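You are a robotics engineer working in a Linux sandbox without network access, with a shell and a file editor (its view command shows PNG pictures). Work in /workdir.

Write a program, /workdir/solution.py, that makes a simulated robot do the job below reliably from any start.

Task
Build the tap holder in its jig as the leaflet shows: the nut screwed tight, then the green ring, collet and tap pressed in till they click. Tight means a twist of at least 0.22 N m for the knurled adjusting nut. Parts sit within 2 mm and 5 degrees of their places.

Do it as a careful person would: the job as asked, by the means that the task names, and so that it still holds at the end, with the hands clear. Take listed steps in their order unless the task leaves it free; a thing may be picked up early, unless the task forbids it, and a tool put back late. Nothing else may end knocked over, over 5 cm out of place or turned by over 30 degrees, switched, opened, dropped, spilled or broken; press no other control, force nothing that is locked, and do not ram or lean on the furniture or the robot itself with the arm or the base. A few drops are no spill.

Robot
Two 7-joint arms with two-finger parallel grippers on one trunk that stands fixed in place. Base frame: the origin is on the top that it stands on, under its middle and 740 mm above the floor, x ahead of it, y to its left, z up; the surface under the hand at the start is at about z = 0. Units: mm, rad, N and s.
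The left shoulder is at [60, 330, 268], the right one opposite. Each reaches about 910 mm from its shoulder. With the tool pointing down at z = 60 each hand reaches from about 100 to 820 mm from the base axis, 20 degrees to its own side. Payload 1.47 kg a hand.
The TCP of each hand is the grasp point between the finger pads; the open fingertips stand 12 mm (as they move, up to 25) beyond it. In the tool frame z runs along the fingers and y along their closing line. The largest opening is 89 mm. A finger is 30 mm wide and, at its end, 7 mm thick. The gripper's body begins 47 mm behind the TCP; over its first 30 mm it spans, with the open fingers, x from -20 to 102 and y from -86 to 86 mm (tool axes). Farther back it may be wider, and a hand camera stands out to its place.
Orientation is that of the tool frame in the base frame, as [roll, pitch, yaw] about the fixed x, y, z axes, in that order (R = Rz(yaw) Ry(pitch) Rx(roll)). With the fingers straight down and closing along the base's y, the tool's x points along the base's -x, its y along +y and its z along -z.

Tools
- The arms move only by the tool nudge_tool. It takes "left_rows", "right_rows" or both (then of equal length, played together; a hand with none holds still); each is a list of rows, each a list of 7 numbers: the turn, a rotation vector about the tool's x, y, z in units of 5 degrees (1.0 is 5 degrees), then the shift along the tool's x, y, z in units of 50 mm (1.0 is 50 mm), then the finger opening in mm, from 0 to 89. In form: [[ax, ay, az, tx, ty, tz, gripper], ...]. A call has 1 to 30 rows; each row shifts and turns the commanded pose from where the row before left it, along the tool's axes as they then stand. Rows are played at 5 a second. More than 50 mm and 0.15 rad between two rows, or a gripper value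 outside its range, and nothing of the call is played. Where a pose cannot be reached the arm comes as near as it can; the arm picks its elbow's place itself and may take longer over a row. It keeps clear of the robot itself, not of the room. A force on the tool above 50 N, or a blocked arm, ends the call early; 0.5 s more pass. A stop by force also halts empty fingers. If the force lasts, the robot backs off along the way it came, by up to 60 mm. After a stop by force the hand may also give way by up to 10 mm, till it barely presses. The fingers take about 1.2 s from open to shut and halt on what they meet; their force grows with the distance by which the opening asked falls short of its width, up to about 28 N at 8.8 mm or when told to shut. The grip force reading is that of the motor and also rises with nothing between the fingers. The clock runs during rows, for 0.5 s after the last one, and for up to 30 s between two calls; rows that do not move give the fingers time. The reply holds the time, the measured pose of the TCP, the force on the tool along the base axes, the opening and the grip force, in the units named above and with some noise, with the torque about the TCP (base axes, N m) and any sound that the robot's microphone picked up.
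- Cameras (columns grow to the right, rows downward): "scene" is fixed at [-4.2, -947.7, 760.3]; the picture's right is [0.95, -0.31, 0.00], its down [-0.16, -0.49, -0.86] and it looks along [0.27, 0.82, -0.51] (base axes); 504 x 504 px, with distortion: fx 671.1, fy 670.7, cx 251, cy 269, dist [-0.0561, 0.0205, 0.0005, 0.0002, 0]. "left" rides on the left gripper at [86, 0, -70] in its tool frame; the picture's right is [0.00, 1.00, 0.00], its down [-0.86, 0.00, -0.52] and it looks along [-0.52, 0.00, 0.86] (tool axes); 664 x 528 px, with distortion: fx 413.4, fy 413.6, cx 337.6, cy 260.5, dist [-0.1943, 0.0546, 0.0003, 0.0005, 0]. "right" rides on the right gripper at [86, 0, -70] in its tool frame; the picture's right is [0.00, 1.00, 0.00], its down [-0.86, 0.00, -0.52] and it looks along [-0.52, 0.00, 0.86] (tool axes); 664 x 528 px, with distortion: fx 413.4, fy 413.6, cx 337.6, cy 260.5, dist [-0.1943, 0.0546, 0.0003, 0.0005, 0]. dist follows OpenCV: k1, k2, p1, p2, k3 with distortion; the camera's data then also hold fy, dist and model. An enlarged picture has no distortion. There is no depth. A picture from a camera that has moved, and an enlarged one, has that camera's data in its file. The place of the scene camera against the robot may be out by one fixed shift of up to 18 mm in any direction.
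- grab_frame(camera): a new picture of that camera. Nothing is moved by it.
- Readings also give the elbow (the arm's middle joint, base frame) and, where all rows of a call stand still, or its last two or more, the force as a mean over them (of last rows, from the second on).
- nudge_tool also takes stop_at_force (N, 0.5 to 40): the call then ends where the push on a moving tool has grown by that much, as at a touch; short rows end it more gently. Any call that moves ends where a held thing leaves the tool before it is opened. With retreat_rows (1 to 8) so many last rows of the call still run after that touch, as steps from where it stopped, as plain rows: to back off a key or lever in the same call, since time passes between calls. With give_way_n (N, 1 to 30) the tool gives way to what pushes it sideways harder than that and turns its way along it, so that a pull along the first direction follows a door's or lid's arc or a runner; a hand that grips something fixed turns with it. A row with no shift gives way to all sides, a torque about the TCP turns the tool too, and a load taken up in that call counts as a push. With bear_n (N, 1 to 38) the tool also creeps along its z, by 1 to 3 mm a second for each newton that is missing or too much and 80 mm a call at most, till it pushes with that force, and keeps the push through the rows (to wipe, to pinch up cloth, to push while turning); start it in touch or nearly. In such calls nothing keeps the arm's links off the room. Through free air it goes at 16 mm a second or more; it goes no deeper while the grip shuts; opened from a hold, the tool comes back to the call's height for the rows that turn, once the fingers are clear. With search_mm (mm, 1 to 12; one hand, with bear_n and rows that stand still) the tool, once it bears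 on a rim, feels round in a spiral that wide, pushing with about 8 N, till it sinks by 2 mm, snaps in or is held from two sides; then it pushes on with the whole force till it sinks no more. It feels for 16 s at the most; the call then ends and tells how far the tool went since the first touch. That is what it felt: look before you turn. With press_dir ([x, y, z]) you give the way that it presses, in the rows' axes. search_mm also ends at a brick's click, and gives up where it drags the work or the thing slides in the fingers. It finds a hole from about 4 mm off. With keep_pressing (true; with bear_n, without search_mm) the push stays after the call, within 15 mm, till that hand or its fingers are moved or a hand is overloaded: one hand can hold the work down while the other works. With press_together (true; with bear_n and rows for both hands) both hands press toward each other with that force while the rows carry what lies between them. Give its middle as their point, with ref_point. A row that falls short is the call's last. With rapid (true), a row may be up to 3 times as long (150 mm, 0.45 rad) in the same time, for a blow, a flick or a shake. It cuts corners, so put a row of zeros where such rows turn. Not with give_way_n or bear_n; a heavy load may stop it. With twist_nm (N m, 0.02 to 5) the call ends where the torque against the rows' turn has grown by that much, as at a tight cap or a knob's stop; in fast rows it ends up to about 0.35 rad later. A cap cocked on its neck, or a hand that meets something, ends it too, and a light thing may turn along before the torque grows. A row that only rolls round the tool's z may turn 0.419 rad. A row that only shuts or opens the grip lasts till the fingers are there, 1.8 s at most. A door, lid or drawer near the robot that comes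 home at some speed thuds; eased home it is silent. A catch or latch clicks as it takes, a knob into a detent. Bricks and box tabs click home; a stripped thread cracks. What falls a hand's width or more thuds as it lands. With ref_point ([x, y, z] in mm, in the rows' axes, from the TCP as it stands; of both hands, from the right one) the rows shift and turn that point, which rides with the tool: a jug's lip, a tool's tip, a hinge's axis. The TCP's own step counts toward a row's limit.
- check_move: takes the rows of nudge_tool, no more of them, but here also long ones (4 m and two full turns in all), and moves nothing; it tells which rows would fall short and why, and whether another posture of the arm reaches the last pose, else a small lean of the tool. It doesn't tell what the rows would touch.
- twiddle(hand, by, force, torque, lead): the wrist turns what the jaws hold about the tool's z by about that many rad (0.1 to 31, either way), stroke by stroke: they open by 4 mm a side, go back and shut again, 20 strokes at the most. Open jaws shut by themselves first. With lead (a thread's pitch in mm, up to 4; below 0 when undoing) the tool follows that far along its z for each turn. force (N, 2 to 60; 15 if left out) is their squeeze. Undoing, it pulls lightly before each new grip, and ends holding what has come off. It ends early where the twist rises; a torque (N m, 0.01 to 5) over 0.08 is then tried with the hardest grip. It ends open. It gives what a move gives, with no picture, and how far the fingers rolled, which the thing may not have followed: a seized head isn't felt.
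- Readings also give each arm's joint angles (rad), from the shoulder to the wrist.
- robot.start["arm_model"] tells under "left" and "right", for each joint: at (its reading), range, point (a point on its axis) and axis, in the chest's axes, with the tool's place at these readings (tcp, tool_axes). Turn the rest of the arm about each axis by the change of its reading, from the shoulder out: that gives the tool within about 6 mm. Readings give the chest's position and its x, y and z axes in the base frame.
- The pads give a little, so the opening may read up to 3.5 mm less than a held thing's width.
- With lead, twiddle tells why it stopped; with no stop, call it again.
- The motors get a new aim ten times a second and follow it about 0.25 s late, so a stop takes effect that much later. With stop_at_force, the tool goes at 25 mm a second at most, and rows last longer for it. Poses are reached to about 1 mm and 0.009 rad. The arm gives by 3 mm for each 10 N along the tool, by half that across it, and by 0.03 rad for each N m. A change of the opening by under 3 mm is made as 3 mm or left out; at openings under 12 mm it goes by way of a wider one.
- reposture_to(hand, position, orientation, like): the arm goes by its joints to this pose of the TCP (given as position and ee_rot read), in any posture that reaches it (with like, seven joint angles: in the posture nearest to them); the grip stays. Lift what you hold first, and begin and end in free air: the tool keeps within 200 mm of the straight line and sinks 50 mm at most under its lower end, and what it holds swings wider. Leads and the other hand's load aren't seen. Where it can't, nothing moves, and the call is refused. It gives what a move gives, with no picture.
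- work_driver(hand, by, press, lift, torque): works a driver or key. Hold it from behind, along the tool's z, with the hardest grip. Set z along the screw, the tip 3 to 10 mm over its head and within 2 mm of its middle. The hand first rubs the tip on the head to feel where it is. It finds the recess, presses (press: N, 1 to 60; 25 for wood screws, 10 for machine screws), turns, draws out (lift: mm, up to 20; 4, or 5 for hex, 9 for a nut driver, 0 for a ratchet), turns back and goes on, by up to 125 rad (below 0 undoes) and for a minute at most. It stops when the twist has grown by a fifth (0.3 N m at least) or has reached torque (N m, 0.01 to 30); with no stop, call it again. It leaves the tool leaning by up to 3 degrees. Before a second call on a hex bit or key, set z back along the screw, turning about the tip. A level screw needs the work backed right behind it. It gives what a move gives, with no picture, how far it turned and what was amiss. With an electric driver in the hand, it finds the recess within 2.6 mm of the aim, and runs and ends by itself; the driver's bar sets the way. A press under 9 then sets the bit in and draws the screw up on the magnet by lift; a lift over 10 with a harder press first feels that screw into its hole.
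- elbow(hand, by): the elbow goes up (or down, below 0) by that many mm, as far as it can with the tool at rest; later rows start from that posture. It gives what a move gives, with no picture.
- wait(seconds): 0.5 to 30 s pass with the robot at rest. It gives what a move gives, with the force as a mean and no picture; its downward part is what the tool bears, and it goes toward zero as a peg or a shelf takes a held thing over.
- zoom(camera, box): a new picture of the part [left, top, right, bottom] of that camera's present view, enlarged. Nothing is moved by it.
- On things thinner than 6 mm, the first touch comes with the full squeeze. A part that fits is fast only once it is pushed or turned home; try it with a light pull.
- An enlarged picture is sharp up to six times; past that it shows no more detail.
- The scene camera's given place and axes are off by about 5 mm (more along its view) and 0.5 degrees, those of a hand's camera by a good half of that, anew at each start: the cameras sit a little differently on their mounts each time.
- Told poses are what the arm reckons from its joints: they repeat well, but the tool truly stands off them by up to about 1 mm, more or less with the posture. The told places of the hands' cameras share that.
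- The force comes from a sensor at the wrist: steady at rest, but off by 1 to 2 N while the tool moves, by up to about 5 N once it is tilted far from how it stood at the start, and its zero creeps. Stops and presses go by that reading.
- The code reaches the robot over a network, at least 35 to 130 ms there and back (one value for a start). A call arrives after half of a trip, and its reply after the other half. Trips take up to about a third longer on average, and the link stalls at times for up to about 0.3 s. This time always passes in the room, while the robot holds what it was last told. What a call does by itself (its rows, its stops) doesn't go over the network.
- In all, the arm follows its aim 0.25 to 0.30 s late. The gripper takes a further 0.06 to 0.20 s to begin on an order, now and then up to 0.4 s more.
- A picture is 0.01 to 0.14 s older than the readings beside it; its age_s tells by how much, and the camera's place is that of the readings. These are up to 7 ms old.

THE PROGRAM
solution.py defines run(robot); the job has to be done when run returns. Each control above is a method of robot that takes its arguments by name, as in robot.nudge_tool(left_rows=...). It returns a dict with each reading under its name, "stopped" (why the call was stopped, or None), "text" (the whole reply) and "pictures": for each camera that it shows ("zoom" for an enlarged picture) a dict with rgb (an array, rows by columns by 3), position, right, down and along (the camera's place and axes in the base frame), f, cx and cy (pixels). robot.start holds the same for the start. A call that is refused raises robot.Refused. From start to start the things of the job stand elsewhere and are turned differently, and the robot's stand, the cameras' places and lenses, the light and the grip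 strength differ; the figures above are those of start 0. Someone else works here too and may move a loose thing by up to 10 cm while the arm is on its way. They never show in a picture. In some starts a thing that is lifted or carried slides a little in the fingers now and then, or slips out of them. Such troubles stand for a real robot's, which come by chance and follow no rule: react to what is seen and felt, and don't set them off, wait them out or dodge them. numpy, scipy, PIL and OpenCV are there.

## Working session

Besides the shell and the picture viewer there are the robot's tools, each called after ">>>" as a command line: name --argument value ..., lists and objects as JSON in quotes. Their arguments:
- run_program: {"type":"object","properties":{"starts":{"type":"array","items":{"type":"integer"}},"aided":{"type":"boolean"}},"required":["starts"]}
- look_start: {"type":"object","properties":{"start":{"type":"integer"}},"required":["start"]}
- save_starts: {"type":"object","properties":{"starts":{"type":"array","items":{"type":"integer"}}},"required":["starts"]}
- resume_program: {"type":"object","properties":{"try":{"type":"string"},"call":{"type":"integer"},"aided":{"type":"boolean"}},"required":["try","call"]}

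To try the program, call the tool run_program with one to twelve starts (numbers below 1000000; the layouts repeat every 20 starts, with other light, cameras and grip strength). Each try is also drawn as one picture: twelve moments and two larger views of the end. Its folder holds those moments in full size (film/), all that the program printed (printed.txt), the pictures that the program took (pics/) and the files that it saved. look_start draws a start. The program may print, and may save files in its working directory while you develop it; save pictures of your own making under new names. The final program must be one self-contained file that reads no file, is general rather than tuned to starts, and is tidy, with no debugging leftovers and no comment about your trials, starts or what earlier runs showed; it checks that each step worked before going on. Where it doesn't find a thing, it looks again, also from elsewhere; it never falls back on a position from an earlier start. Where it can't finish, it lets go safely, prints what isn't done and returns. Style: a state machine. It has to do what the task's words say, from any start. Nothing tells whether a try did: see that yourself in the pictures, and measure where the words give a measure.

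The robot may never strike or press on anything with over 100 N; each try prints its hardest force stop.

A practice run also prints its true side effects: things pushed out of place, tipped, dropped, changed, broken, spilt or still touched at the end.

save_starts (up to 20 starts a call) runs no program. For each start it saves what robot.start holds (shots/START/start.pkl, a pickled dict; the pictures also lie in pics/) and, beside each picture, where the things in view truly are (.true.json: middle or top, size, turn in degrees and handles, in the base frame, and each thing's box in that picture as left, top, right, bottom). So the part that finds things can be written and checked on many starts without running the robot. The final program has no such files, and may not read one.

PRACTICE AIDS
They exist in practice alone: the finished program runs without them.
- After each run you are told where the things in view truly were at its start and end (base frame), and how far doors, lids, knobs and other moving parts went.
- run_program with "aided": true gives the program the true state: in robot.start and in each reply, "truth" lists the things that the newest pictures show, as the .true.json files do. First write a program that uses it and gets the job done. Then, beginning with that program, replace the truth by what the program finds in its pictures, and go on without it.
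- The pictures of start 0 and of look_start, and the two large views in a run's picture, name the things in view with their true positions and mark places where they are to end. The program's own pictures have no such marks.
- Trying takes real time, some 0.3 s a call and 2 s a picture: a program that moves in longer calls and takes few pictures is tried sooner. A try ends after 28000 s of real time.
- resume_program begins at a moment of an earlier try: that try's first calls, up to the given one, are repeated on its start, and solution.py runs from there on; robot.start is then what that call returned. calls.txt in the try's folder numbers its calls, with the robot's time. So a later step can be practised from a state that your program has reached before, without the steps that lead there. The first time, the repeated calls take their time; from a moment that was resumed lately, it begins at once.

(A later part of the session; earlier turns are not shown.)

```bash
cd /workdir && ls && wc -l src/*.py dev/*.py && cat src/00_head.py src/10_geometry.py src/20_things.py
```

```text
dev
pics
runs
shots
solution.py
src
start0
tools_truth.py
view
    13 src/00_head.py
   223 src/10_geometry.py
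    90 src/20_things.py
   313 src/30_vision.py
   220 src/40_arm.py
   145 src/50_bench.py
   201 src/55_planner.py
   458 src/60_job.py
    16 dev/build.py
    30 dev/col.py
    54 dev/collect.py
    15 dev/e1.py
    33 dev/e10.py
    15 dev/e11.py
    23 dev/e2.py
    41 dev/e3.py
    31 dev/e4.py
    12 dev/e5.py
    14 dev/e6.py
    23 dev/e7.py
    24 dev/e8.py
    17 dev/e9.py
    58 dev/kin.py
    62 dev/lib0.py
    21 dev/lib1.py
    53 dev/lib2.py
    20 dev/m2.py
    14 dev/m3.py
    26 dev/m4.py
    36 dev/m_jig.py
     9 dev/m_jig0.py
    25 dev/m_parts.py
    66 dev/measure.py
     7 dev/mont.py
    37 dev/off.py
     6 dev/show.py
     7 dev/show2.py
    17 dev/t1.py
    14 dev/t2.py
     7 dev/t3.py
    20 dev/t_bench.py
    27 dev/t_cal.py
    17 dev/t_dbg.py
    33 dev/t_dim.py
    15 dev/t_fit.py
    13 dev/t_furn.py
     5 dev/t_s.py
    12 dev/t_s2.py
   116 dev/tail.py
  2754 total
"""Builds the tap holder in its jig. Lengths are in mm, angles in rad, forces in N."""

from copy import copy
from dataclasses import dataclass
from enum import Enum, auto
from functools import cache
from itertools import islice

import cv2
import numpy as np
from scipy.spatial import KDTree
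from scipy.spatial.transform import Rotation

# ---------------------------------------------------------------- geometry

X, Y, Z = np.eye(3)
deg = np.radians


def unit(v):
    v = np.asarray(v, float)
    return v / np.maximum(np.linalg.norm(v, axis=-1, keepdims=True), 1e-12)


def turn(axis, angle):
    return Rotation.from_rotvec(np.multiply.outer(angle, axis)).as_matrix()


def frame(R=np.eye(3), p=(0, 0, 0)):
    T = np.zeros(np.shape(p)[:-1] + (4, 4))
    T[..., :3, :3], T[..., :3, 3], T[..., 3, 3] = R, p, 1
    return T


def flat(x, y, z=0.0, yaw=0.0):
    """The pose of a thing that stands level."""
    return frame(turn(Z, yaw), (x, y, z))


def shifted(T, by):
    return frame(T[:3, :3], T[:3, 3] + by)


def raised(T, height):
    return shifted(T, Z * max(height - T[2, 3], 0))


def about(origin, R):
    """A rotation round a point."""
    return frame(R, origin - R @ origin)


def apply(T, p):
    return np.einsum("...ij,...j->...i", T[..., :3, :3], p) + T[..., :3, 3]


def wrap(angle, period=2 * np.pi):
    return (angle + period / 2) % period - period / 2


def heading(v):
    return np.arctan2(v[1], v[0])


def level(angle):
    return np.array([np.cos(angle), np.sin(angle), 0.0])


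def angle_between(u, v):
    return np.arccos(np.clip(unit(u) @ unit(v), -1, 1))


def swing(u, v):
    """The shortest rotation that takes direction u to direction v."""
    return turn(unit(np.cross(u, v)), angle_between(u, v))


def rotation_between(A, B):
    """The rotation vector, in A's axes, that takes pose A's axes to pose B's."""
    return Rotation.from_matrix(A[:3, :3].T @ B[:3, :3]).as_rotvec()


def between(A, B, step, sweep):
    """Poses on the straight way from A to B, at most `step` and `sweep` apart; B is the last."""
    spin, shift = rotation_between(A, B), B[:3, 3] - A[:3, 3]
    count = int(np.ceil(max(np.linalg.norm(shift) / step, np.linalg.norm(spin) / sweep, 0.5)))
    shares = np.arange(1, count + 1) / count
    return list(frame(A[:3, :3] @ turn(spin, shares), A[:3, 3] + np.outer(shares, shift)))


def grid(*axes):
    return np.stack([g.ravel() for g in np.meshgrid(*axes, indexing="ij")], -1)


def span(low, high, step):
    return np.linspace(low, high, int(np.ceil((high - low) / step)) + 1)


def segment(a, b, step):
    """Points along a straight edge, and their tangents."""
    count = max(int(np.linalg.norm(b - a) / step), 1)
    return a + np.outer((np.arange(count) + 0.5) / count, b - a), np.tile(unit(b - a), (count, 1))


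def some(count, *arrays):
    """At most `count` rows of the arrays, spread evenly."""
    keep = np.random.default_rng(0).permutation(len(arrays[0]))[:count]
    return [a[keep] for a in arrays]


class Turned:
    """A solid of revolution round an upright axis; its profile of (r, z) rises on the outside."""

    def __init__(self, colour, profile, at=(0, 0)):
        self.colour, self.profile, self.at = colour, np.array(profile, float), np.array([*at, 0.0])
        self.low = self.profile[:, 1].min() - 1
        corners = (self.profile - (0, self.low)) * 10
        table = np.zeros((int(corners[:, 1].max()) + 10, int(corners[:, 0].max()) + 10), np.uint8)
        cv2.fillPoly(table, [corners.round().astype(np.int32)], 1)
        self.table = cv2.erode(table, np.ones((3, 3), np.uint8)).astype(bool)

    def contains(self, p):
        r = np.hypot(p[..., 0] - self.at[0], p[..., 1] - self.at[1])
        rows, columns = self.table.shape
        row = np.clip((p[..., 2] - self.low) * 10 + 0.5, 0, rows - 1).astype(int)
        return self.table[row, np.minimum(r * 10 + 0.5, columns - 1).astype(int)]

    def circle(self, r, z, step):
        a = span(0, 2 * np.pi, step / max(r, 0.1))[1:]
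        return self.at + np.c_[r * np.cos(a), r * np.sin(a), z + 0 * a], np.c_[-np.sin(a), np.cos(a), 0 * a]

    def edges(self, eye, step):
        """The rims, and the sides as they show from the eye."""
        away, bearing = np.hypot(*(eye - self.at)[:2]), heading(eye - self.at)
        for (r, z), (r2, z2) in zip(self.profile, np.roll(self.profile, -1, 0)):
            if r > 0:
                yield self.circle(r, z, step)
            if r == r2 and 0 < r < away and z2 > z + 2:
                for side in (1, -1):
                    foot = self.at + r * level(bearing + side * np.arccos(r / away))
                    yield segment(foot + z * Z, foot + z2 * Z, step)

    def surface(self, step, rims=True):
        for a, b in zip(self.profile, np.roll(self.profile, -1, 0)):
            for r, z in np.vstack([segment(a, b, step)[0]] + [a] * rims):
                yield self.circle(r, z, step)[0]


class Box:
    """A block along the axes of `at`; `blunt` mm of its upright corners are rounded off."""

    def __init__(self, colour, x, y, z, blunt=0.0, at=np.eye(4)):
        self.low, self.high = np.sort([x, y, z]).T.astype(float)
        self.colour, self.blunt, self.at = colour, blunt, at

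    def outside(self, p):
        p = (p - self.at[:3, 3]) @ self.at[:3, :3]
        return np.maximum(self.low - p, p - self.high)

    def contains(self, p):
        return self.outside(p).max(-1) < -0.15

    def corners(self):
        return apply(self.at, grid(*zip(self.low, self.high)))

    def edges(self, eye, step):
        corners = self.corners()
        for i in range(8):
            for bit in (4, 2) if self.blunt else (4, 2, 1):
                if not i & bit:
                    a, b = corners[i], corners[i | bit]
                    yield segment(a + unit(b - a) * self.blunt, b - unit(b - a) * self.blunt, step)

    def surface(self, step, rims=True):
        p = grid(*(span(a, b, step) for a, b in zip(self.low, self.high)))
        faces = ((p == self.low) | (p == self.high)).sum(1)
        yield apply(self.at, p[faces >= 1 if rims else faces == 1])


class Shape:
    """A rigid thing made of solids; its true edges stray from theirs by about `rough`."""

    def __init__(self, *solids, rough=0.16):
        self.solids, self.rough = solids, rough
        low, high = self.cloud(10.0).min(0), self.cloud(10.0).max(0)
        self.height, self.size, self.middle = high[2], max(high - low), Z * high[2] / 2
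        self.round = all(isinstance(s, Turned) and not s.at.any() for s in solids)

    @cache
    def cloud(self, step):
        return np.vstack([p for solid in self.solids for p in solid.surface(step)])

    @cache
    def core(self):
        """Points spread through the inside."""
        cloud = self.cloud(10.0)
        points = np.random.default_rng(0).uniform(cloud.min(0), cloud.max(0), (600, 3))
        return points[self.contains(points)]

    def contains(self, points):
        return np.any([solid.contains(points) for solid in self.solids], 0)

    def hides(self, points, eye):
        """Whether the shape stands between each point and the eye."""
        steps = np.cumsum(np.linspace(0.3, max(self.size / 40, 2), 70))
        return self.contains(points[:, None] + unit(eye - points)[:, None] * steps[:, None]).any(1)

    def edges(self, eye, count):
        """Points and tangents of the edges that show from the eye."""
        step = self.size * 6 / count
        edges = (edge for solid in self.solids for edge in solid.edges(eye, step))
        points, tangents = map(np.vstack, zip(*edges))
        seen = ~self.hides(points, eye)
        return some(count, points[seen], tangents[seen])

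    def patches(self, eye, count):
        """Points of the faces that show from the eye, and their colours."""
        faces = [(p, s.colour) for s in self.solids for p in s.surface(self.size / 20, rims=False)]
        points, colours = some(count * 8, np.vstack([p for p, _ in faces]),
                               np.concatenate([np.full(len(p), colour) for p, colour in faces]))
        seen = ~self.hides(points, eye)
        return points[seen][:count], colours[seen][:count]

    @cache
    def marks(self, bearing, slope, distance):
        """A few edges and patches, as they show from an eye that stands so from the middle."""
        eye = self.middle + distance * (np.cos(slope) * level(bearing) + np.sin(slope) * Z)
        return *self.edges(eye, 56), *self.patches(eye, 16)


def rod(colour, radius, low, high, at=(0, 0)):
    return Turned(colour, [(0, low), (radius, low), (radius, high), (0, high)], at)


def tube(colour, outer, inner, low, high, at=(0, 0)):
    return Turned(colour, [(inner, low), (outer, low), (outer, high), (inner, high)], at)


# ---------------------------------------------------------------- the things of the job

MAT, PALE, STEEL, SHINY, DARK, COPPER, GOLD, RED, BLUE, GREEN = range(10)


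@dataclass(frozen=True)
class Kind:
    """A sort of part. Its own z is its axis, from the end that goes in first."""
    name: str
    shape: Shape
    colour: int         # that marks it out
    mark: float         # where along its axis it has that colour
    width: float        # across the place where it is gripped
    grip: tuple         # the stretch of its axis where it may be gripped
    leans: tuple        # the angles from upright, in degrees, at which it may lie about

    @property
    def is_ring(self):
        return self.shape.height < self.width / 2


def ring(name, colour, outer, top, chamfer=0.0, bottom=0.0, rough=0.16):
    inner, c = 11.95, chamfer
    corners = [(inner + c, bottom), (outer - c, bottom), (outer, bottom + c), (outer, top - c),
               (outer - c, top), (inner + c, top), (inner, top - c), (inner, bottom + c)]
    shape = Shape(Turned(colour, corners if c else corners[::2]), rough=rough)
    return Kind(name, shape, colour, top / 2, 2 * outer, (0, top + bottom), (0, 14, 28, 42, 58, 74, 90))


FRICTION_DISC = ring("friction disc", COPPER, 22.0, 3.9, chamfer=0.5)
DRIVE_RING = ring("drive ring", SHINY, 24.5, 9.1, rough=0.45)
PRESSURE_PLATE = ring("pressure plate", GOLD, 23.45, 4.9, chamfer=0.55)
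WAVE_SPRING = ring("wave spring", BLUE, 21.0, 4.1, bottom=1.2, rough=0.3)
SLIP_WASHER = ring("slip washer", RED, 21.95, 2.9, chamfer=0.5)
NUT = ring("adjusting nut", DARK, 22.1, 12.0, rough=0.2)
GREEN_RING = ring("green ring", GREEN, 17.5, 9.8, chamfer=0.55)
BODY = Kind("holder body", Shape(
    Turned(SHINY, [(0, 0), (13.3, 0), (15.6, 1.9), (15.6, 31.2), (0, 31.2)]),
    Turned(DARK, [(0, 31.2), (24.4, 31.2), (24.4, 37.4), (23.8, 38), (0, 38)]),
    Turned(SHINY, [(0, 38), (11.65, 38), (11.65, 93.6), (10.4, 96), (8.9, 96), (8, 93.4), (8, 76), (0, 76)])),
    DARK, 35, 23.3, (41, 93), (0, 60, 74, 90, 103, 180))
COLLET = Kind("collet", Shape(
    Turned(SHINY, [(0, 0), (6.4, 0), (7.8, 2), (7.8, 17.1), (0, 17.1)]),
    Turned(SHINY, [(0, 17.1), (11.16, 17.1), (11.16, 28.6), (10.7, 29.1), (5.85, 29.1), (4.75, 28), (4.75, 17.5),
                   (0, 17.5)])),
    SHINY, 16, 22.3, (17.1, 29), (0, 25, 55, 77, 90, 115, 180))
TAP = Kind("tap", Shape(
    rod(SHINY, 4.55, 0, 57.9), Turned(GOLD, [(0, 57.9), (5.9, 57.9), (5.9, 83), (4.9, 85), (0, 85)])),
    GOLD, 71, 11.8, (58, 83), (0, 75, 89, 104))
PLAINEST_FIRST = [BODY, SLIP_WASHER, WAVE_SPRING, GREEN_RING, FRICTION_DISC, PRESSURE_PLATE, TAP, NUT, DRIVE_RING,
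                  COLLET]
KIND_OF = {kind.shape: kind for kind in PLAINEST_FIRST}

SHAFT_END = Shape(Turned(SHINY, [(0, 70), (11.65, 70), *BODY.shape.solids[2].profile[2:]]))
JIG = Shape(
    Box(STEEL, (-45, 45), (-60, 60), (0, 9), blunt=5), Box(STEEL, (-44, 44), (-59, 59), (1, 10), blunt=5),
    Turned(STEEL, [(15.9, 10), (30, 10), (30, 37.4), (29.4, 38), (17.3, 38), (15.9, 36.6)]),
    *(rod(DARK, 5.35, 9, 10.2, (34 * x, 49 * y)) for x, y in grid((1, -1), (1, -1))),
    *(Box(DARK, (5.5 * x, 14.35 * x), (17.25 * y, 25.95 * y), (38, 46)) for x, y in grid((1, -1), (1, -1))))


@dataclass(frozen=True)
class Board:
    """A board's shape, bare and with its parts on it, and the places made for these."""
    bare: Shape
    full: Shape
    stations: list


def board(stations, *fixtures):
    pedestal = [(0, 10), (17, 10), (17, 20), (10.3, 20), (10.3, 25), (0, 25)]
    rings = [(kind, place[:2]) for kind, place in stations if kind.is_ring]
    solids = [Box(PALE, (-115, 115), (-75, 75), (0, 10), blunt=8), *fixtures]
    solids += [Turned(STEEL, pedestal, at) for _, at in rings]
    stock = [Turned(kind.colour, kind.shape.solids[0].profile + (0, 20), at) for kind, at in rings]
    return Board(Shape(*solids), Shape(*solids, *stock), stations)


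BOARDS = [
    board([(FRICTION_DISC, (-76, -38, 20)), (FRICTION_DISC, (-76, 38, 20)), (DRIVE_RING, (0, -38, 20)),
           (WAVE_SPRING, (0, 38, 20)), (SLIP_WASHER, (76, 38, 20))], tube(STEEL, 21.3, 17.7, 10, 20.7, (76, -38))),
    board([(NUT, (-76, -38, 20)), (PRESSURE_PLATE, (0, -38, 20)), (WAVE_SPRING, (76, -38, 20)), (TAP, (76, 38, 10))],
          rod(STEEL, 10.5, 10, 15, (-76, 38)), tube(STEEL, 13, 8.6, 10, 25, (0, 38)),
          tube(STEEL, 11, 5.6, 10, 31.5, (76, 38)))]
LEAFLET = Shape(Box(PALE, (-210, 210), (0, 298), (-12, 0), at=frame(turn(X, deg(62.8)), (0, -96.5, 0))),
                Box(PALE, (-210, 210), (0, 270), (0, 12), at=frame(turn(X, deg(102)), (0, 96, 0))))
TRUNK = Shape(rod(PALE, 55, 0, 700), *(rod(PALE, radius, 0, top, (60, y))
                                       for y in (330, -330) for radius, top in ((66, 16), (55, 340))))
```

```bash
cd /workdir && cat src/30_vision.py src/40_arm.py
```

```text
# ---------------------------------------------------------------- seeing

LENS = frame(np.array([[0, 1, 0], [-0.8563, 0, -0.5165], [-0.5165, 0, 0.8563]]).T, (86, 0, -70))

# Tints as log(red / green) and log(blue / green), taken from grey.
TINTS = {MAT: (-0.24, -0.10), COPPER: (0.38, -0.27), GOLD: (0.22, -0.71), RED: (1.05, -0.07),
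         BLUE: (-0.47, 0.54), GREEN: (-0.74, -0.43)}


def tint_and_light(rgb):
    c = np.log(np.asarray(rgb, np.float32) + 6)
    return c[..., ::2] - c[..., 1:2], c.mean(-1)


def ramp(x, zero, one):
    return np.clip((x - zero) / (one - zero), 0, 1)


def gradients(rgb):
    """The edge strength of each pixel, and the same as a complex number at twice the edge's angle."""
    image = cv2.GaussianBlur(np.sqrt(rgb.astype(np.float32) / 255), (0, 0), 0.6)
    slope = (cv2.Sobel(image, -1, 1, 0) + 1j * cv2.Sobel(image, -1, 0, 1)) / 8
    return (abs(slope) ** 2).sum(-1), -(slope ** 2).sum(-1)


class Camera:
    """A hand's camera: its lens, how it truly sits on its mount, and its colour cast."""

    def __init__(self, picture):
        self.f, self.centre = picture["f"], np.array([picture["cx"], picture["cy"]])
        self.size, self.barrel = np.array(picture["rgb"].shape[1::-1]), picture["dist"][0]
        self.mount = np.eye(4)
        tint, light = tint_and_light(cv2.blur(picture["rgb"], (5, 5)))
        on_mat = tint.mean(-1) < -0.11
        self.grey, self.light = np.median(tint[on_mat], 0) - TINTS[MAT], np.median(light[on_mat])

    def box(self, tool, target, radius):
        if target is None:
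            return [0, 0, *self.size.tolist()]
        p = apply(np.linalg.inv(tool @ LENS @ self.mount), target)
        u = p[:2] / p[2]
        half = np.minimum(self.f * radius / p[2] * self.size / self.size[1], self.size / 2)
        middle = np.clip(self.centre + self.f * u * (1 + self.barrel * min(u @ u, 0.6)), half, self.size - half)
        return np.r_[middle - half, middle + half].round().astype(int).tolist()

    def colours(self, rgb):
        """How well each pixel goes with each colour, from 0 to 1."""
        tint, light = tint_and_light(rgb)
        tint, maps = tint - self.grey, {}
        for colour, pure in TINTS.items():
            strength = np.clip(tint @ pure / np.dot(pure, pure), 0.75, 1.3 if colour == MAT else 1.7)
            miss = np.linalg.norm(tint - strength[..., None] * pure, axis=-1)
            maps[colour] = ramp(miss / (0.05 + 0.16 * np.linalg.norm(pure)), 1.6, 0.8)
        on_mat = maps[MAT] > 0.9
        light = light - (np.median(light[on_mat]) if on_mat.mean() > 0.1 else self.light)
        grey = ramp(np.linalg.norm(tint, axis=-1), 0.28, 0.16) * (1 - maps[MAT])
        maps[PALE] = grey * ramp(light, 0.2, 0.45)
        maps[STEEL] = grey * ramp(light, -1.2, -0.7) * (1 - 0.7 * maps[PALE])
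        maps[SHINY] = grey
        maps[DARK] = ramp(light, -0.3, -0.8) * ramp(np.linalg.norm(tint, axis=-1), 0.4, 0.25) * (1 - maps[MAT])
        return np.float32([maps[colour] for colour in sorted(maps)])


class View:
    """One picture from a hand, and what it tells about shapes in given poses."""

    def __init__(self, picture, camera, tool, opening):
        axes = np.array([picture["right"], picture["down"], picture["along"]]).T
        self.told = frame(Rotation.from_matrix(axes).as_matrix(), picture["position"])
        self.camera, self.tool, self.opening, self.rgb = camera, tool, opening, picture["rgb"]
        self.f, self.centre = picture["f"], np.array([picture["cx"], picture["cy"]])
        self.size = np.array(self.rgb.shape[1::-1])
        strength, edge = gradients(self.rgb)
        self.edge = np.dstack([edge.real, edge.imag]).astype(np.float32)
        self.faint = max(12 * np.median(strength), 4e-5)
        self.fingers = np.zeros(self.rgb.shape[:2], np.float32)
        for block in fingers(opening + 2, opening - 1)[:6]:
            cv2.fillConvexPoly(self.fingers, self.outline(apply(tool, block.corners())), 1)
        self.colours_count = self.edges_count = 1 - self.fingers
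        self.scaled = {}

    @property
    def pose(self):
        return self.told @ self.camera.mount

    @property
    def eye(self):
        return self.pose[:3, 3]

    def project(self, points):
        p = (points - self.eye) @ self.pose[:3, :3]
        return p[..., :2] / np.maximum(p[..., 2:], 5) * self.f + self.centre

    def outline(self, points):
        return cv2.convexHull(self.project(points).clip(-3000, 3000).astype(np.int32))

    def apart_from(self, things, colour):
        """This view, less what could be taken for a part of the colour. On a low flat top of such a colour,
        the colour counts only where there are edges."""
        known, rims, tops = np.zeros((3, *self.fingers.shape), np.float32)
        for thing in things:
            band = 3 + int((2 + 0.02 * thing.shape.size) * self.f / np.linalg.norm(thing.centre - self.eye))
            for solid in thing.shape.solids:
                if colour in (solid.colour, SHINY) or thing.shape in (LEAFLET, TRUNK):
                    points = apply(thing.pose, np.vstack(list(solid.surface(12.0))))
                    outline, low = self.outline(points), points[:, 2].max() < 10.1
                    cv2.fillConvexPoly(tops if low else known, outline, 1)
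                    cv2.polylines(rims if low else known, [outline], True, 1, band)
        view = copy(self)
        view.edges_count, view.scaled = self.edges_count * (1 - known) * (1 - rims), {}
        busy = cv2.GaussianBlur(np.linalg.norm(self.edge, axis=-1) * view.edges_count, (0, 0), 5)
        view.colours_count = self.colours_count * (1 - known) * np.where(tops + rims, ramp(busy, 2e-4, 1.2e-3), 1)
        return view

    def bearings(self, points, tangents):
        """The directions of edges in the picture, as complex numbers."""
        return unit(self.project(points + 0.01 * tangents) - self.project(points)) @ (1, 1j)

    def shows(self, points, screens=()):
        """Whether each point is in the picture, and neither behind a finger nor behind one of the screens."""
        pixel = self.project(points)
        column, row = pixel.clip(0, self.size - 1).astype(int).T
        past_fingers = (abs(apply(np.linalg.inv(self.tool), points)[:, 1]) < self.opening / 2 + 0.3) | (
            self.fingers[row, column] == 0)
        shown = ((pixel > 3) & (pixel < self.size - 4)).all(1) & past_fingers
        for thing in screens:
            shown[shown] = ~thing.hides(points[shown], self.eye)
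        return shown

    def maps(self, grain, place):
        """The picture's scale, edge directions and colours, coarse enough for errors of `grain` at the place."""
        depth = max((place - self.eye) @ self.pose[:3, 2], 50)
        level_of_detail = min(round(3 * np.log2(2.5 / grain * depth / self.f)), 0)
        if level_of_detail not in self.scaled:
            scale = 2 ** (level_of_detail / 3)
            rgb = cv2.resize(self.rgb, None, fx=scale, fy=scale, interpolation=cv2.INTER_AREA)
            colours_count, edges_count = (cv2.resize(mask, rgb.shape[1::-1], interpolation=cv2.INTER_NEAREST)
                                          for mask in (self.colours_count, self.edges_count))
            strength, edge = gradients(rgb)
            strength, real, imag = (cv2.GaussianBlur(a, (0, 0), 1.0) for a in (strength, edge.real, edge.imag))
            directions = np.float32([real, imag] / (strength + 1.2e-4))
            layers = np.vstack([self.camera.colours(rgb) * colours_count, directions * edges_count])
            self.scaled[level_of_detail] = scale, np.pad(layers, ((0, 0), (1, 1), (1, 1)))
        return self.scaled[level_of_detail]

    def sampler(self, places, offsets, grain):
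        """A function that reads layers of the maps at each offset from each place."""
        scale, layers = self.maps(grain, places.mean(0))
        rows, columns = layers.shape[1:]
        lens = self.pose[:3, :3] @ np.array([[self.f * scale, 0, 0], [0, self.f * scale, 0],
                                             [*(self.centre + 0.5) * scale + 1, 1]])
        a, b = np.float32((places - self.eye) @ lens).T, np.float32(offsets @ lens).T
        near = 1 / np.maximum(a[2, :, None] + b[2], 5)
        column = ((a[0, :, None] + b[0]) * near).clip(0, columns - 1).astype(np.int32)
        row = ((a[1, :, None] + b[1]) * near).clip(0, rows - 1).astype(np.int32)
        at = row * columns + column
        return lambda layer, which: layers.take(at[:, which] + np.int32(layer) * (rows * columns))

    def score(self, shape, attitude, places, grain):
        """How well the picture goes with the shape in this attitude at each of the places."""
        place, R = places.mean(0), attitude[:3, :3]
        eye = (self.eye - place - attitude[:3, 3]) @ R - shape.middle
        bearing = heading(eye) if shape.round else round(heading(eye) * 3) / 3
        marks = shape.marks(0 if shape.round else bearing, round(np.arcsin(unit(eye)[2]) * 12) / 12,
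                            1.5 ** round(np.log(np.linalg.norm(eye)) / np.log(1.5)))
        if shape.round:
            R = R @ turn(Z, bearing)
        points, tangents, patches, colours = marks
        offsets, count = np.vstack([points, patches]) @ R.T + attitude[:3, 3], len(points)
        doubled = self.bearings(place + offsets[:count], tangents @ R.T) ** 2 / count
        read = self.sampler(places, offsets, grain)
        edges = read(-2, slice(count)) @ doubled.real + read(-1, slice(count)) @ doubled.imag
        return edges + 0.4 * read(colours, slice(count, None)).mean(1)

    def tinted(self, colour, places, radius):
        """The share of the picture round each place that has this colour."""
        around = grid(*[np.linspace(-radius, radius, 7)] * 2, [0])
        return self.sampler(places, around, 2.5)(colour, slice(None)).mean(1)

    def match(self, points, tangents, reach):
        """Looks across each edge of a shape for edges in the picture. Gives, in mm at the point: the
        direction across, the distances to the best few edges, their strengths, and a pixel's size."""
        pixel, across = self.project(points), self.bearings(points, tangents) * 1j
        grain = (points - self.eye) @ self.pose[:3, 2] / self.f
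        steps = span(-1, 1, 0.5 / (reach / grain.mean() + 2.5)) * (reach / grain.mean() + 2.5)
        path = (pixel @ (1, 1j))[:, None] + across[:, None] * steps
        edge = cv2.remap(self.edge, np.float32(path.real), np.float32(path.imag), cv2.INTER_CUBIC) @ (1, 1j)
        along = np.maximum((edge * -across[:, None].conj() ** 2).real, 0)
        power = along ** 3 / (abs(edge) ** 2 + 1e-18)
        before, here, after = power[:, :-2], power[:, 1:-1], power[:, 2:]
        peaks = np.where((here >= before) & (here > after), here / (here + self.faint), 0)
        exact = steps[1:-1] + (steps[1] - steps[0]) * np.clip(
            (after - before) / (4 * here - 2 * before - 2 * after + 1e-12), -0.5, 0.5)
        best = np.argsort(-peaks * np.exp(-(steps[1:-1] / steps[-1]) ** 2), 1)[:, :6]
        normal = np.c_[across.real, across.imag]
        inward = np.c_[normal, -(normal * (pixel - self.centre)).sum(1) / self.f] @ self.pose[:3, :3].T
        return inward, np.take_along_axis(exact, best, 1) * grain[:, None], np.take_along_axis(peaks, best, 1), grain


@dataclass(eq=False)
class Thing:
    """A shape in a pose, and how well the pictures went with that."""
    shape: Shape
    pose: np.ndarray
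    outline: float = 0.0
    colour: float = 0.0

    @property
    def quality(self):
        return self.outline + 0.4 * self.colour

    @property
    def centre(self):
        return apply(self.pose, self.shape.middle)

    @property
    def axis(self):
        return self.pose[:3, 2]

    def cloud(self, step):
        return apply(self.pose, self.shape.cloud(step))

    def hides(self, points, eye):
        own = np.linalg.inv(self.pose)
        return self.shape.hides(apply(own, points), apply(own, eye))


def search(views, shape, attitudes, places, grain):
    """For each attitude and each cell of the places, the pose that goes best with the views, after its score."""
    if not len(places):
        return
    cell = 0.3 * min(np.linalg.norm(view.eye - places.mean(0)) for view in views)
    cells = np.unique(((places - places.min(0)) // cell) @ (1, 100, 10000), return_inverse=True)[1]
    for spots in (places[cells == i] for i in range(cells.max() + 1)):
        shown = np.array([view.shows(spots + attitudes[0][:3, 3]) for view in views])
        for attitude in attitudes if shown.any() else ():
            score = sum(view.score(shape, attitude, spots, grain) * s for view, s in zip(views, shown) if s.any())
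            score = score / (shown.sum(0) + 0.3)
            yield score.max(), shifted(attitude, spots[score.argmax()])


def best_few(shape, scored, count):
    """The poses with the best scores, of those that differ from each other."""
    poses, probes = [], np.array([[0, 0, 0], [0, 0, shape.size], [shape.size / 2 * (not shape.round), 0, 0]])
    for _, pose in sorted(scored, key=lambda s: -s[0])[:400]:
        if all(abs(apply(pose, probes) - apply(other, probes)).max() > shape.size * 0.3 for other in poses):
            poses.append(pose)
    return poses[:count]


def showing(views, place):
    return [view for view in views if view.shows(place[None])[0]]


def levers(points, inward, origin, axes):
    """How far points move across their edges for each shift and turn along the axes at the origin."""
    return np.c_[inward @ axes, np.cross(points - origin, inward) @ axes]


def nudged(origin, axes, change):
    return shifted(about(origin, turn(axes @ change[3:], 1.0)), axes @ change[:3])


def align(views, shape, pose, spread, reach, axes=np.eye(3), screens=(), mount_spread=None):
    """Fits the shape's edges to those in the views. `spread` tells how far the pose may be out, in three
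    shifts and three turns along the axes. With `mount_spread`, the camera's mount is fitted along with it."""
    spread = np.r_[spread, np.zeros(6) if mount_spread is None else mount_spread]
    thing, total = Thing(shape, pose), np.zeros(12)
    for stage in (1.0, 0.6, 0.3):
        parts, outlines = [], []
        for view in views:
            points, tangents = shape.edges(apply(np.linalg.inv(thing.pose), view.eye), 300)
            points, tangents = apply(thing.pose, points), tangents @ thing.pose[:3, :3].T
            shown = view.shows(points, screens)
            outlines.append(max(shown.sum(), 0.6 * len(shown)))
            if shown.sum() > 10:
                inward, gaps, strengths, grain = view.match(points[shown], tangents[shown], reach * stage)
                rows = np.c_[levers(points[shown], inward, thing.centre, axes),
                             -levers(points[shown], inward, view.eye, view.pose[:3, :3])]
                fine = np.maximum(0.7 * grain, shape.rough + 0.09 * (len(views) > 1))
                parts.append((rows * spread, gaps, strengths, fine))
        if not parts:
            return thing
        rows, gaps, strengths, fine = map(np.concatenate, zip(*parts))
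        change = np.zeros(12)
        for share in np.linspace(0.6, 0.25 if stage > 0.5 else 0.0, 6):
            width = np.maximum(reach * stage * share, fine)
            pull = strengths * np.exp(-0.5 * ((gaps - (rows @ change)[:, None]) / width[:, None]) ** 2)
            weight = pull.sum(1) / (pull.sum(1) + 0.25) / width ** 2 / 4
            wanted = (pull * gaps).sum(1) / (pull.sum(1) + 1e-9)
            change = np.linalg.solve(rows.T @ (rows * weight[:, None]) + np.eye(12),
                                     rows.T @ (weight * wanted) - total)
        total += change
        pull = strengths * np.exp(-0.5 * ((gaps - (rows @ change)[:, None]) / (1.5 * fine[:, None])) ** 2)
        thing = Thing(shape, nudged(thing.centre, axes, (change * spread)[:6]) @ thing.pose,
                      pull.max(1).sum() / sum(outlines))
        camera = views[0].camera
        camera.mount = camera.mount @ nudged(np.zeros(3), np.eye(3), (change * spread)[6:])
    thing.colour = np.mean([colour_share(view, thing, screens) for view in views])
    return thing


def colour_share(view, thing, screens):
    """How well the thing's faces have their colours in the view."""
    points, colours = thing.shape.patches(apply(np.linalg.inv(thing.pose), view.eye), 80)
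    points = apply(thing.pose, points)
    shown = view.shows(points, screens)
    if not shown.any():
        return 0.0
    place = thing.centre[None]
    return view.sampler(place, points[shown] - place, 1.0)(colours[shown], slice(None)).mean()


# ---------------------------------------------------------------- arms

DOWN = np.diag([-1.0, 1.0, -1.0])
WIDE_OPEN = 89.0


def pointing_down(yaw, pitch=0.0):
    """Tool axes with the fingers down; a positive pitch tips the hand toward its camera's side."""
    return turn(Z, yaw) @ DOWN @ turn(Y, -pitch)


def tip_depth(opening):
    """How far the fingertips stand beyond the TCP."""
    return np.interp(opening, [0, 12, 22, 35, 44, 55, 70, 89], [24.6, 25.4, 25.5, 24.9, 23.9, 22.3, 19, 12.4])


def fingers(opening, closed=None):
    """Blocks round the fingers in the tool frame, with all they sweep when they shut to `closed`."""
    closed = opening if closed is None else closed
    tip, inner, outer = tip_depth(closed), closed / 2, opening / 2
    root, knuckle = tip_depth(opening) - 40, 51 + 0.4 * opening
    blocks = [((-15.5, 15.5), (inner, outer + 7), (root, tip)),
              ((-9.5, 9.5), (outer, outer + 13), (root - 5, tip - 9)),
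              ((-10, 10), (outer + 3, (outer + 13 + knuckle) / 2), (-70, root + 4)),
              ((-10, 10), (outer + 3, knuckle), (-90, root - 14))]
    return [Box(DARK, x, np.multiply(y, side), z) for x, y, z in blocks for side in (1, -1)]


PALM = [Box(PALE, (-24, 24), (-50, 50), (-90, -47)), Box(PALE, (-38, 38), (-50, 50), (-150, -90)),
        Box(PALE, (-45, 45), (-45, 45), (-290, -150)), Box(DARK, (-58, -30), (-18, 18), (-122, -82)),
        Box(DARK, (70, 112), (-15, 15), (-104, -62)), Box(DARK, (30, 95), (-15, 15), (-130, -90))]


@cache
def bulk(opening, closed=None):
    """The low and high corners of the hand's blocks, with the fingertips cut short and room round the rest."""
    low, high = np.array([(block.low, block.high) for block in fingers(opening, closed) + PALM]).transpose(1, 0, 2)
    high[:2, 2] -= 2
    margin = np.repeat([0, 1, 2, 3, 6], [2, 2, 2, 2, len(PALM)])[:, None]
    return low - margin, high + margin


def angle_about(axis, u, v):
    return np.arctan2(np.cross(u, v) @ axis, (u * v).sum(-1) - (u @ axis) * (v @ axis))


def two_turns(a, b, u, v, sign):
    """Angles s and t with turn(a, s) turn(b, t) u = v, for axes square to each other."""
    along_a, along_b = v @ a, u @ b
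    with np.errstate(invalid="ignore"):
        across = sign * np.sqrt((u * u).sum(-1) - along_a ** 2 - along_b ** 2)
    between = along_a[:, None] * a + along_b[:, None] * b + across[:, None] * np.cross(a, b)
    return angle_about(a, between, v), angle_about(b, u, between)


class Arm:
    """The kinematics of one arm."""

    def __init__(self, model, chest):
        self.at, self.range = np.array(model["at"]), np.array(model["range"])
        self.point, self.axis = np.array(model["point"]) + chest, unit(model["axis"])
        axes = Rotation.from_matrix(np.array(model["tool_axes"]).T).as_matrix()
        self.home = frame(axes, np.array(model["tcp"]) + chest)

    def joint(self, i, angle):
        R = turn(self.axis[i], angle)
        return frame(R, self.point[i] - R @ self.point[i])

    def link(self, q, last):
        T = np.eye(4)
        for i in range(last + 1):
            T = T @ self.joint(i, q[..., i] - self.at[i])
        return T

    def tool(self, q):
        return self.link(q, 6) @ self.home

    def forearm(self, q):
        """Points from the elbow to the wrist."""
        return apply(self.link(q, 3), np.linspace(self.point[3], self.point[4], 8))

    def postures(self, T):
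        """Joint angles that give the tool's pose, sampled over the last joint's range."""
        axis, shoulder, elbow, wrist = self.axis, self.point[1], self.point[3], self.point[4]
        rolls = np.arange(*self.range[6], 0.05) - self.at[6]
        t7, s4, s5, s1 = grid(rolls, (1, -1), (1, -1), (1, -1)).T
        G = T @ np.linalg.inv(self.home) @ self.joint(6, -t7)
        reach = np.linalg.norm(apply(G, wrist) - shoulder, axis=1)
        upper, fore = np.linalg.norm(shoulder - elbow), np.linalg.norm(wrist - elbow)
        cos = (upper ** 2 + fore ** 2 - reach ** 2) / (2 * upper * fore)
        t4 = angle_about(axis[3], wrist - elbow, shoulder - elbow) + s4 * np.arccos(np.clip(cos, -1, 1))
        t5, t6 = two_turns(axis[4], axis[5], apply(np.linalg.inv(G), shoulder) - wrist,
                           apply(self.joint(3, -t4), shoulder) - wrist, s5)
        solved = (abs(cos) < 0.99) & np.isfinite(t5)
        if not solved.any():
            return np.zeros((0, 7))
        G, t4, t5, t6, t7, s1 = (a[solved] for a in (G, t4, t5, t6, t7, s1))
        R = (G @ self.joint(5, -t6) @ self.joint(4, -t5) @ self.joint(3, -t4))[:, :3, :3]
        t1, t2 = np.nan_to_num(two_turns(axis[0], axis[1], np.tile(axis[2], (len(R), 1)), R @ axis[2], s1))
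        t3 = angle_about(axis[2], axis[1], turn(axis[1], -t2) @ turn(axis[0], -t1) @ R @ axis[1])
        middle = self.range.mean(1)
        q = wrap(np.stack([t1, t2, t3, t4, t5, t6, t7], 1) + self.at - middle) + middle
        return q[((q > self.range[:, 0] + 0.05) & (q < self.range[:, 1] - 0.05)).all(1)]

    def posture(self, T, like=None):
        """The easiest joint angles for a pose, with the elbow up, and how strained they are."""
        q = self.postures(T)
        if not len(q):
            return None, np.inf
        room = np.minimum(q - self.range[:, 0], self.range[:, 1] - q)
        strain = (q ** 2 @ (0.15, 0, 0.6, 0, 0.3, 0, 0.03) + (np.maximum(0.35 - room, 0) ** 2).sum(1) * 12
                  + np.maximum(480 - apply(self.link(q, 3), self.point[3])[:, 2], 0) / 120
                  + np.maximum(0.35 - q[:, 5], 0) * 3)
        best = (strain + (0 if like is None else 3 * ((q - like) ** 2).sum(1))).argmin()
        return q[best], strain[best]


class Trouble(Exception):
    """A move went wrong, or the held part has left the fingers."""


class Hand:
    """One arm with its gripper and camera."""

    def __init__(self, robot, name):
        self.robot, self.name, self.side = robot, name, 1 if name == "left" else -1
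        self.arm = Arm(robot.start["arm_model"][name], np.array(robot.start["chest position"]))
        self.camera = Camera(robot.start["pictures"][name])
        self.sounds = ""
        self.read(robot.start)
        self.aim, self.opening, self.held_width = self.pose, WIDE_OPEN, None

    def read(self, reply):
        def own(key):
            return np.array(reply[f"{self.name}_{key}"], float)

        self.pose = frame(Rotation.from_euler("xyz", own("ee_rot")).as_matrix(), own("position"))
        self.q, self.width = own("joint angles"), float(own("grip_width"))
        self.stopped = reply.get("stopped") or ""
        self.sounds += str(reply.get("heard") or "")

    def call(self, control, aim=None, **arguments):
        """Runs a control of the robot that is to end at `aim`."""
        self.read(getattr(self.robot, control)(**arguments))
        arrived = aim is not None and not self.stopped and self.is_at(aim, 2.5)
        self.aim = aim if arrived else self.pose
        if self.held_width is not None and self.width < self.held_width - 4:
            self.held_width = None
            raise Trouble("the part left the fingers")

    def is_at(self, T, within):
        off, turned = T[:3, 3] - self.pose[:3, 3], rotation_between(self.pose, T)
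        return np.linalg.norm(off) < within and np.linalg.norm(turned) < within / 80

    def rows(self, poses):
        return [[*(rotation_between(a, b) / deg(5)).tolist(), *((b - a)[:3, 3] @ a[:3, :3] / 50).tolist(), self.opening]
                for a, b in zip([self.aim, *poses], poses)]

    def way(self, goals, step, sweep):
        return [pose for a, b in zip([self.aim, *goals], goals) for pose in between(a, b, step, sweep)]

    def move(self, *goals, step=40.0, sweep=0.14, **guard):
        """Goes through the poses in straight lines; tells whether it got there without the guard stopping it."""
        poses = self.way(goals, step, sweep)
        for first in range(0, len(poses), 30):
            leg = poses[first:first + 30]
            self.call("nudge_tool", leg[-1], **{f"{self.name}_rows": self.rows(leg)}, **guard)
            if self.stopped and guard:
                return False
            if self.stopped or not self.is_at(leg[-1], 12):
                raise Trouble(self.stopped or "the arm fell short")
        return True

    def can_move(self, *goals):
        rows = self.rows(self.way(goals, 400.0, 1.0))
        return "fall short" not in self.robot.check_move(**{f"{self.name}_rows": rows})["text"]

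    def shift(self, by, **how):
        return self.move(shifted(self.aim, by), **how)

    def settle(self, goal):
        """Goes to a pose, and takes out what the arm is then off by."""
        self.move(goal, step=15.0)
        for _ in range(4):
            off = goal[:3, 3] - self.pose[:3, 3]
            if np.linalg.norm(off * (1, 1, 0.3)) < 0.35:
                break
            self.shift(0.8 * off)

    def advance(self, direction, distance, force=4.0, step=1.5):
        """Feels its way ahead till something stands firm; gives the distance that was left."""
        end = self.pose[:3, 3] + direction * distance
        for _ in range(8):
            arrived = self.shift(direction * distance, step=step, stop_at_force=force)
            distance, before = (end - self.pose[:3, 3]) @ direction, distance
            if arrived or distance < 0.3 or distance > before - 0.6:
                break
        return distance

    def grip(self, opening):
        self.opening, self.held_width = float(min(opening, WIDE_OPEN)), None
        self.move(self.aim)

    def reposture(self, T, q):
        try:
            self.call("reposture_to", T, hand=self.name, position=T[:3, 3].tolist(), like=q.tolist(),
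                      orientation=Rotation.from_matrix(T[:3, :3]).as_euler("xyz").tolist())
        except self.robot.Refused:
            return False
        if self.stopped:
            raise Trouble(self.stopped)
        return True

    def look(self, target=None, radius=None):
        """A picture of all that lies within the radius of the target, or of the whole view."""
        box = self.camera.box(self.pose, target, radius)
        picture = self.robot.zoom(camera=self.name, box=box)["pictures"]["zoom"]
        return View(picture, self.camera, self.pose, self.width)
```

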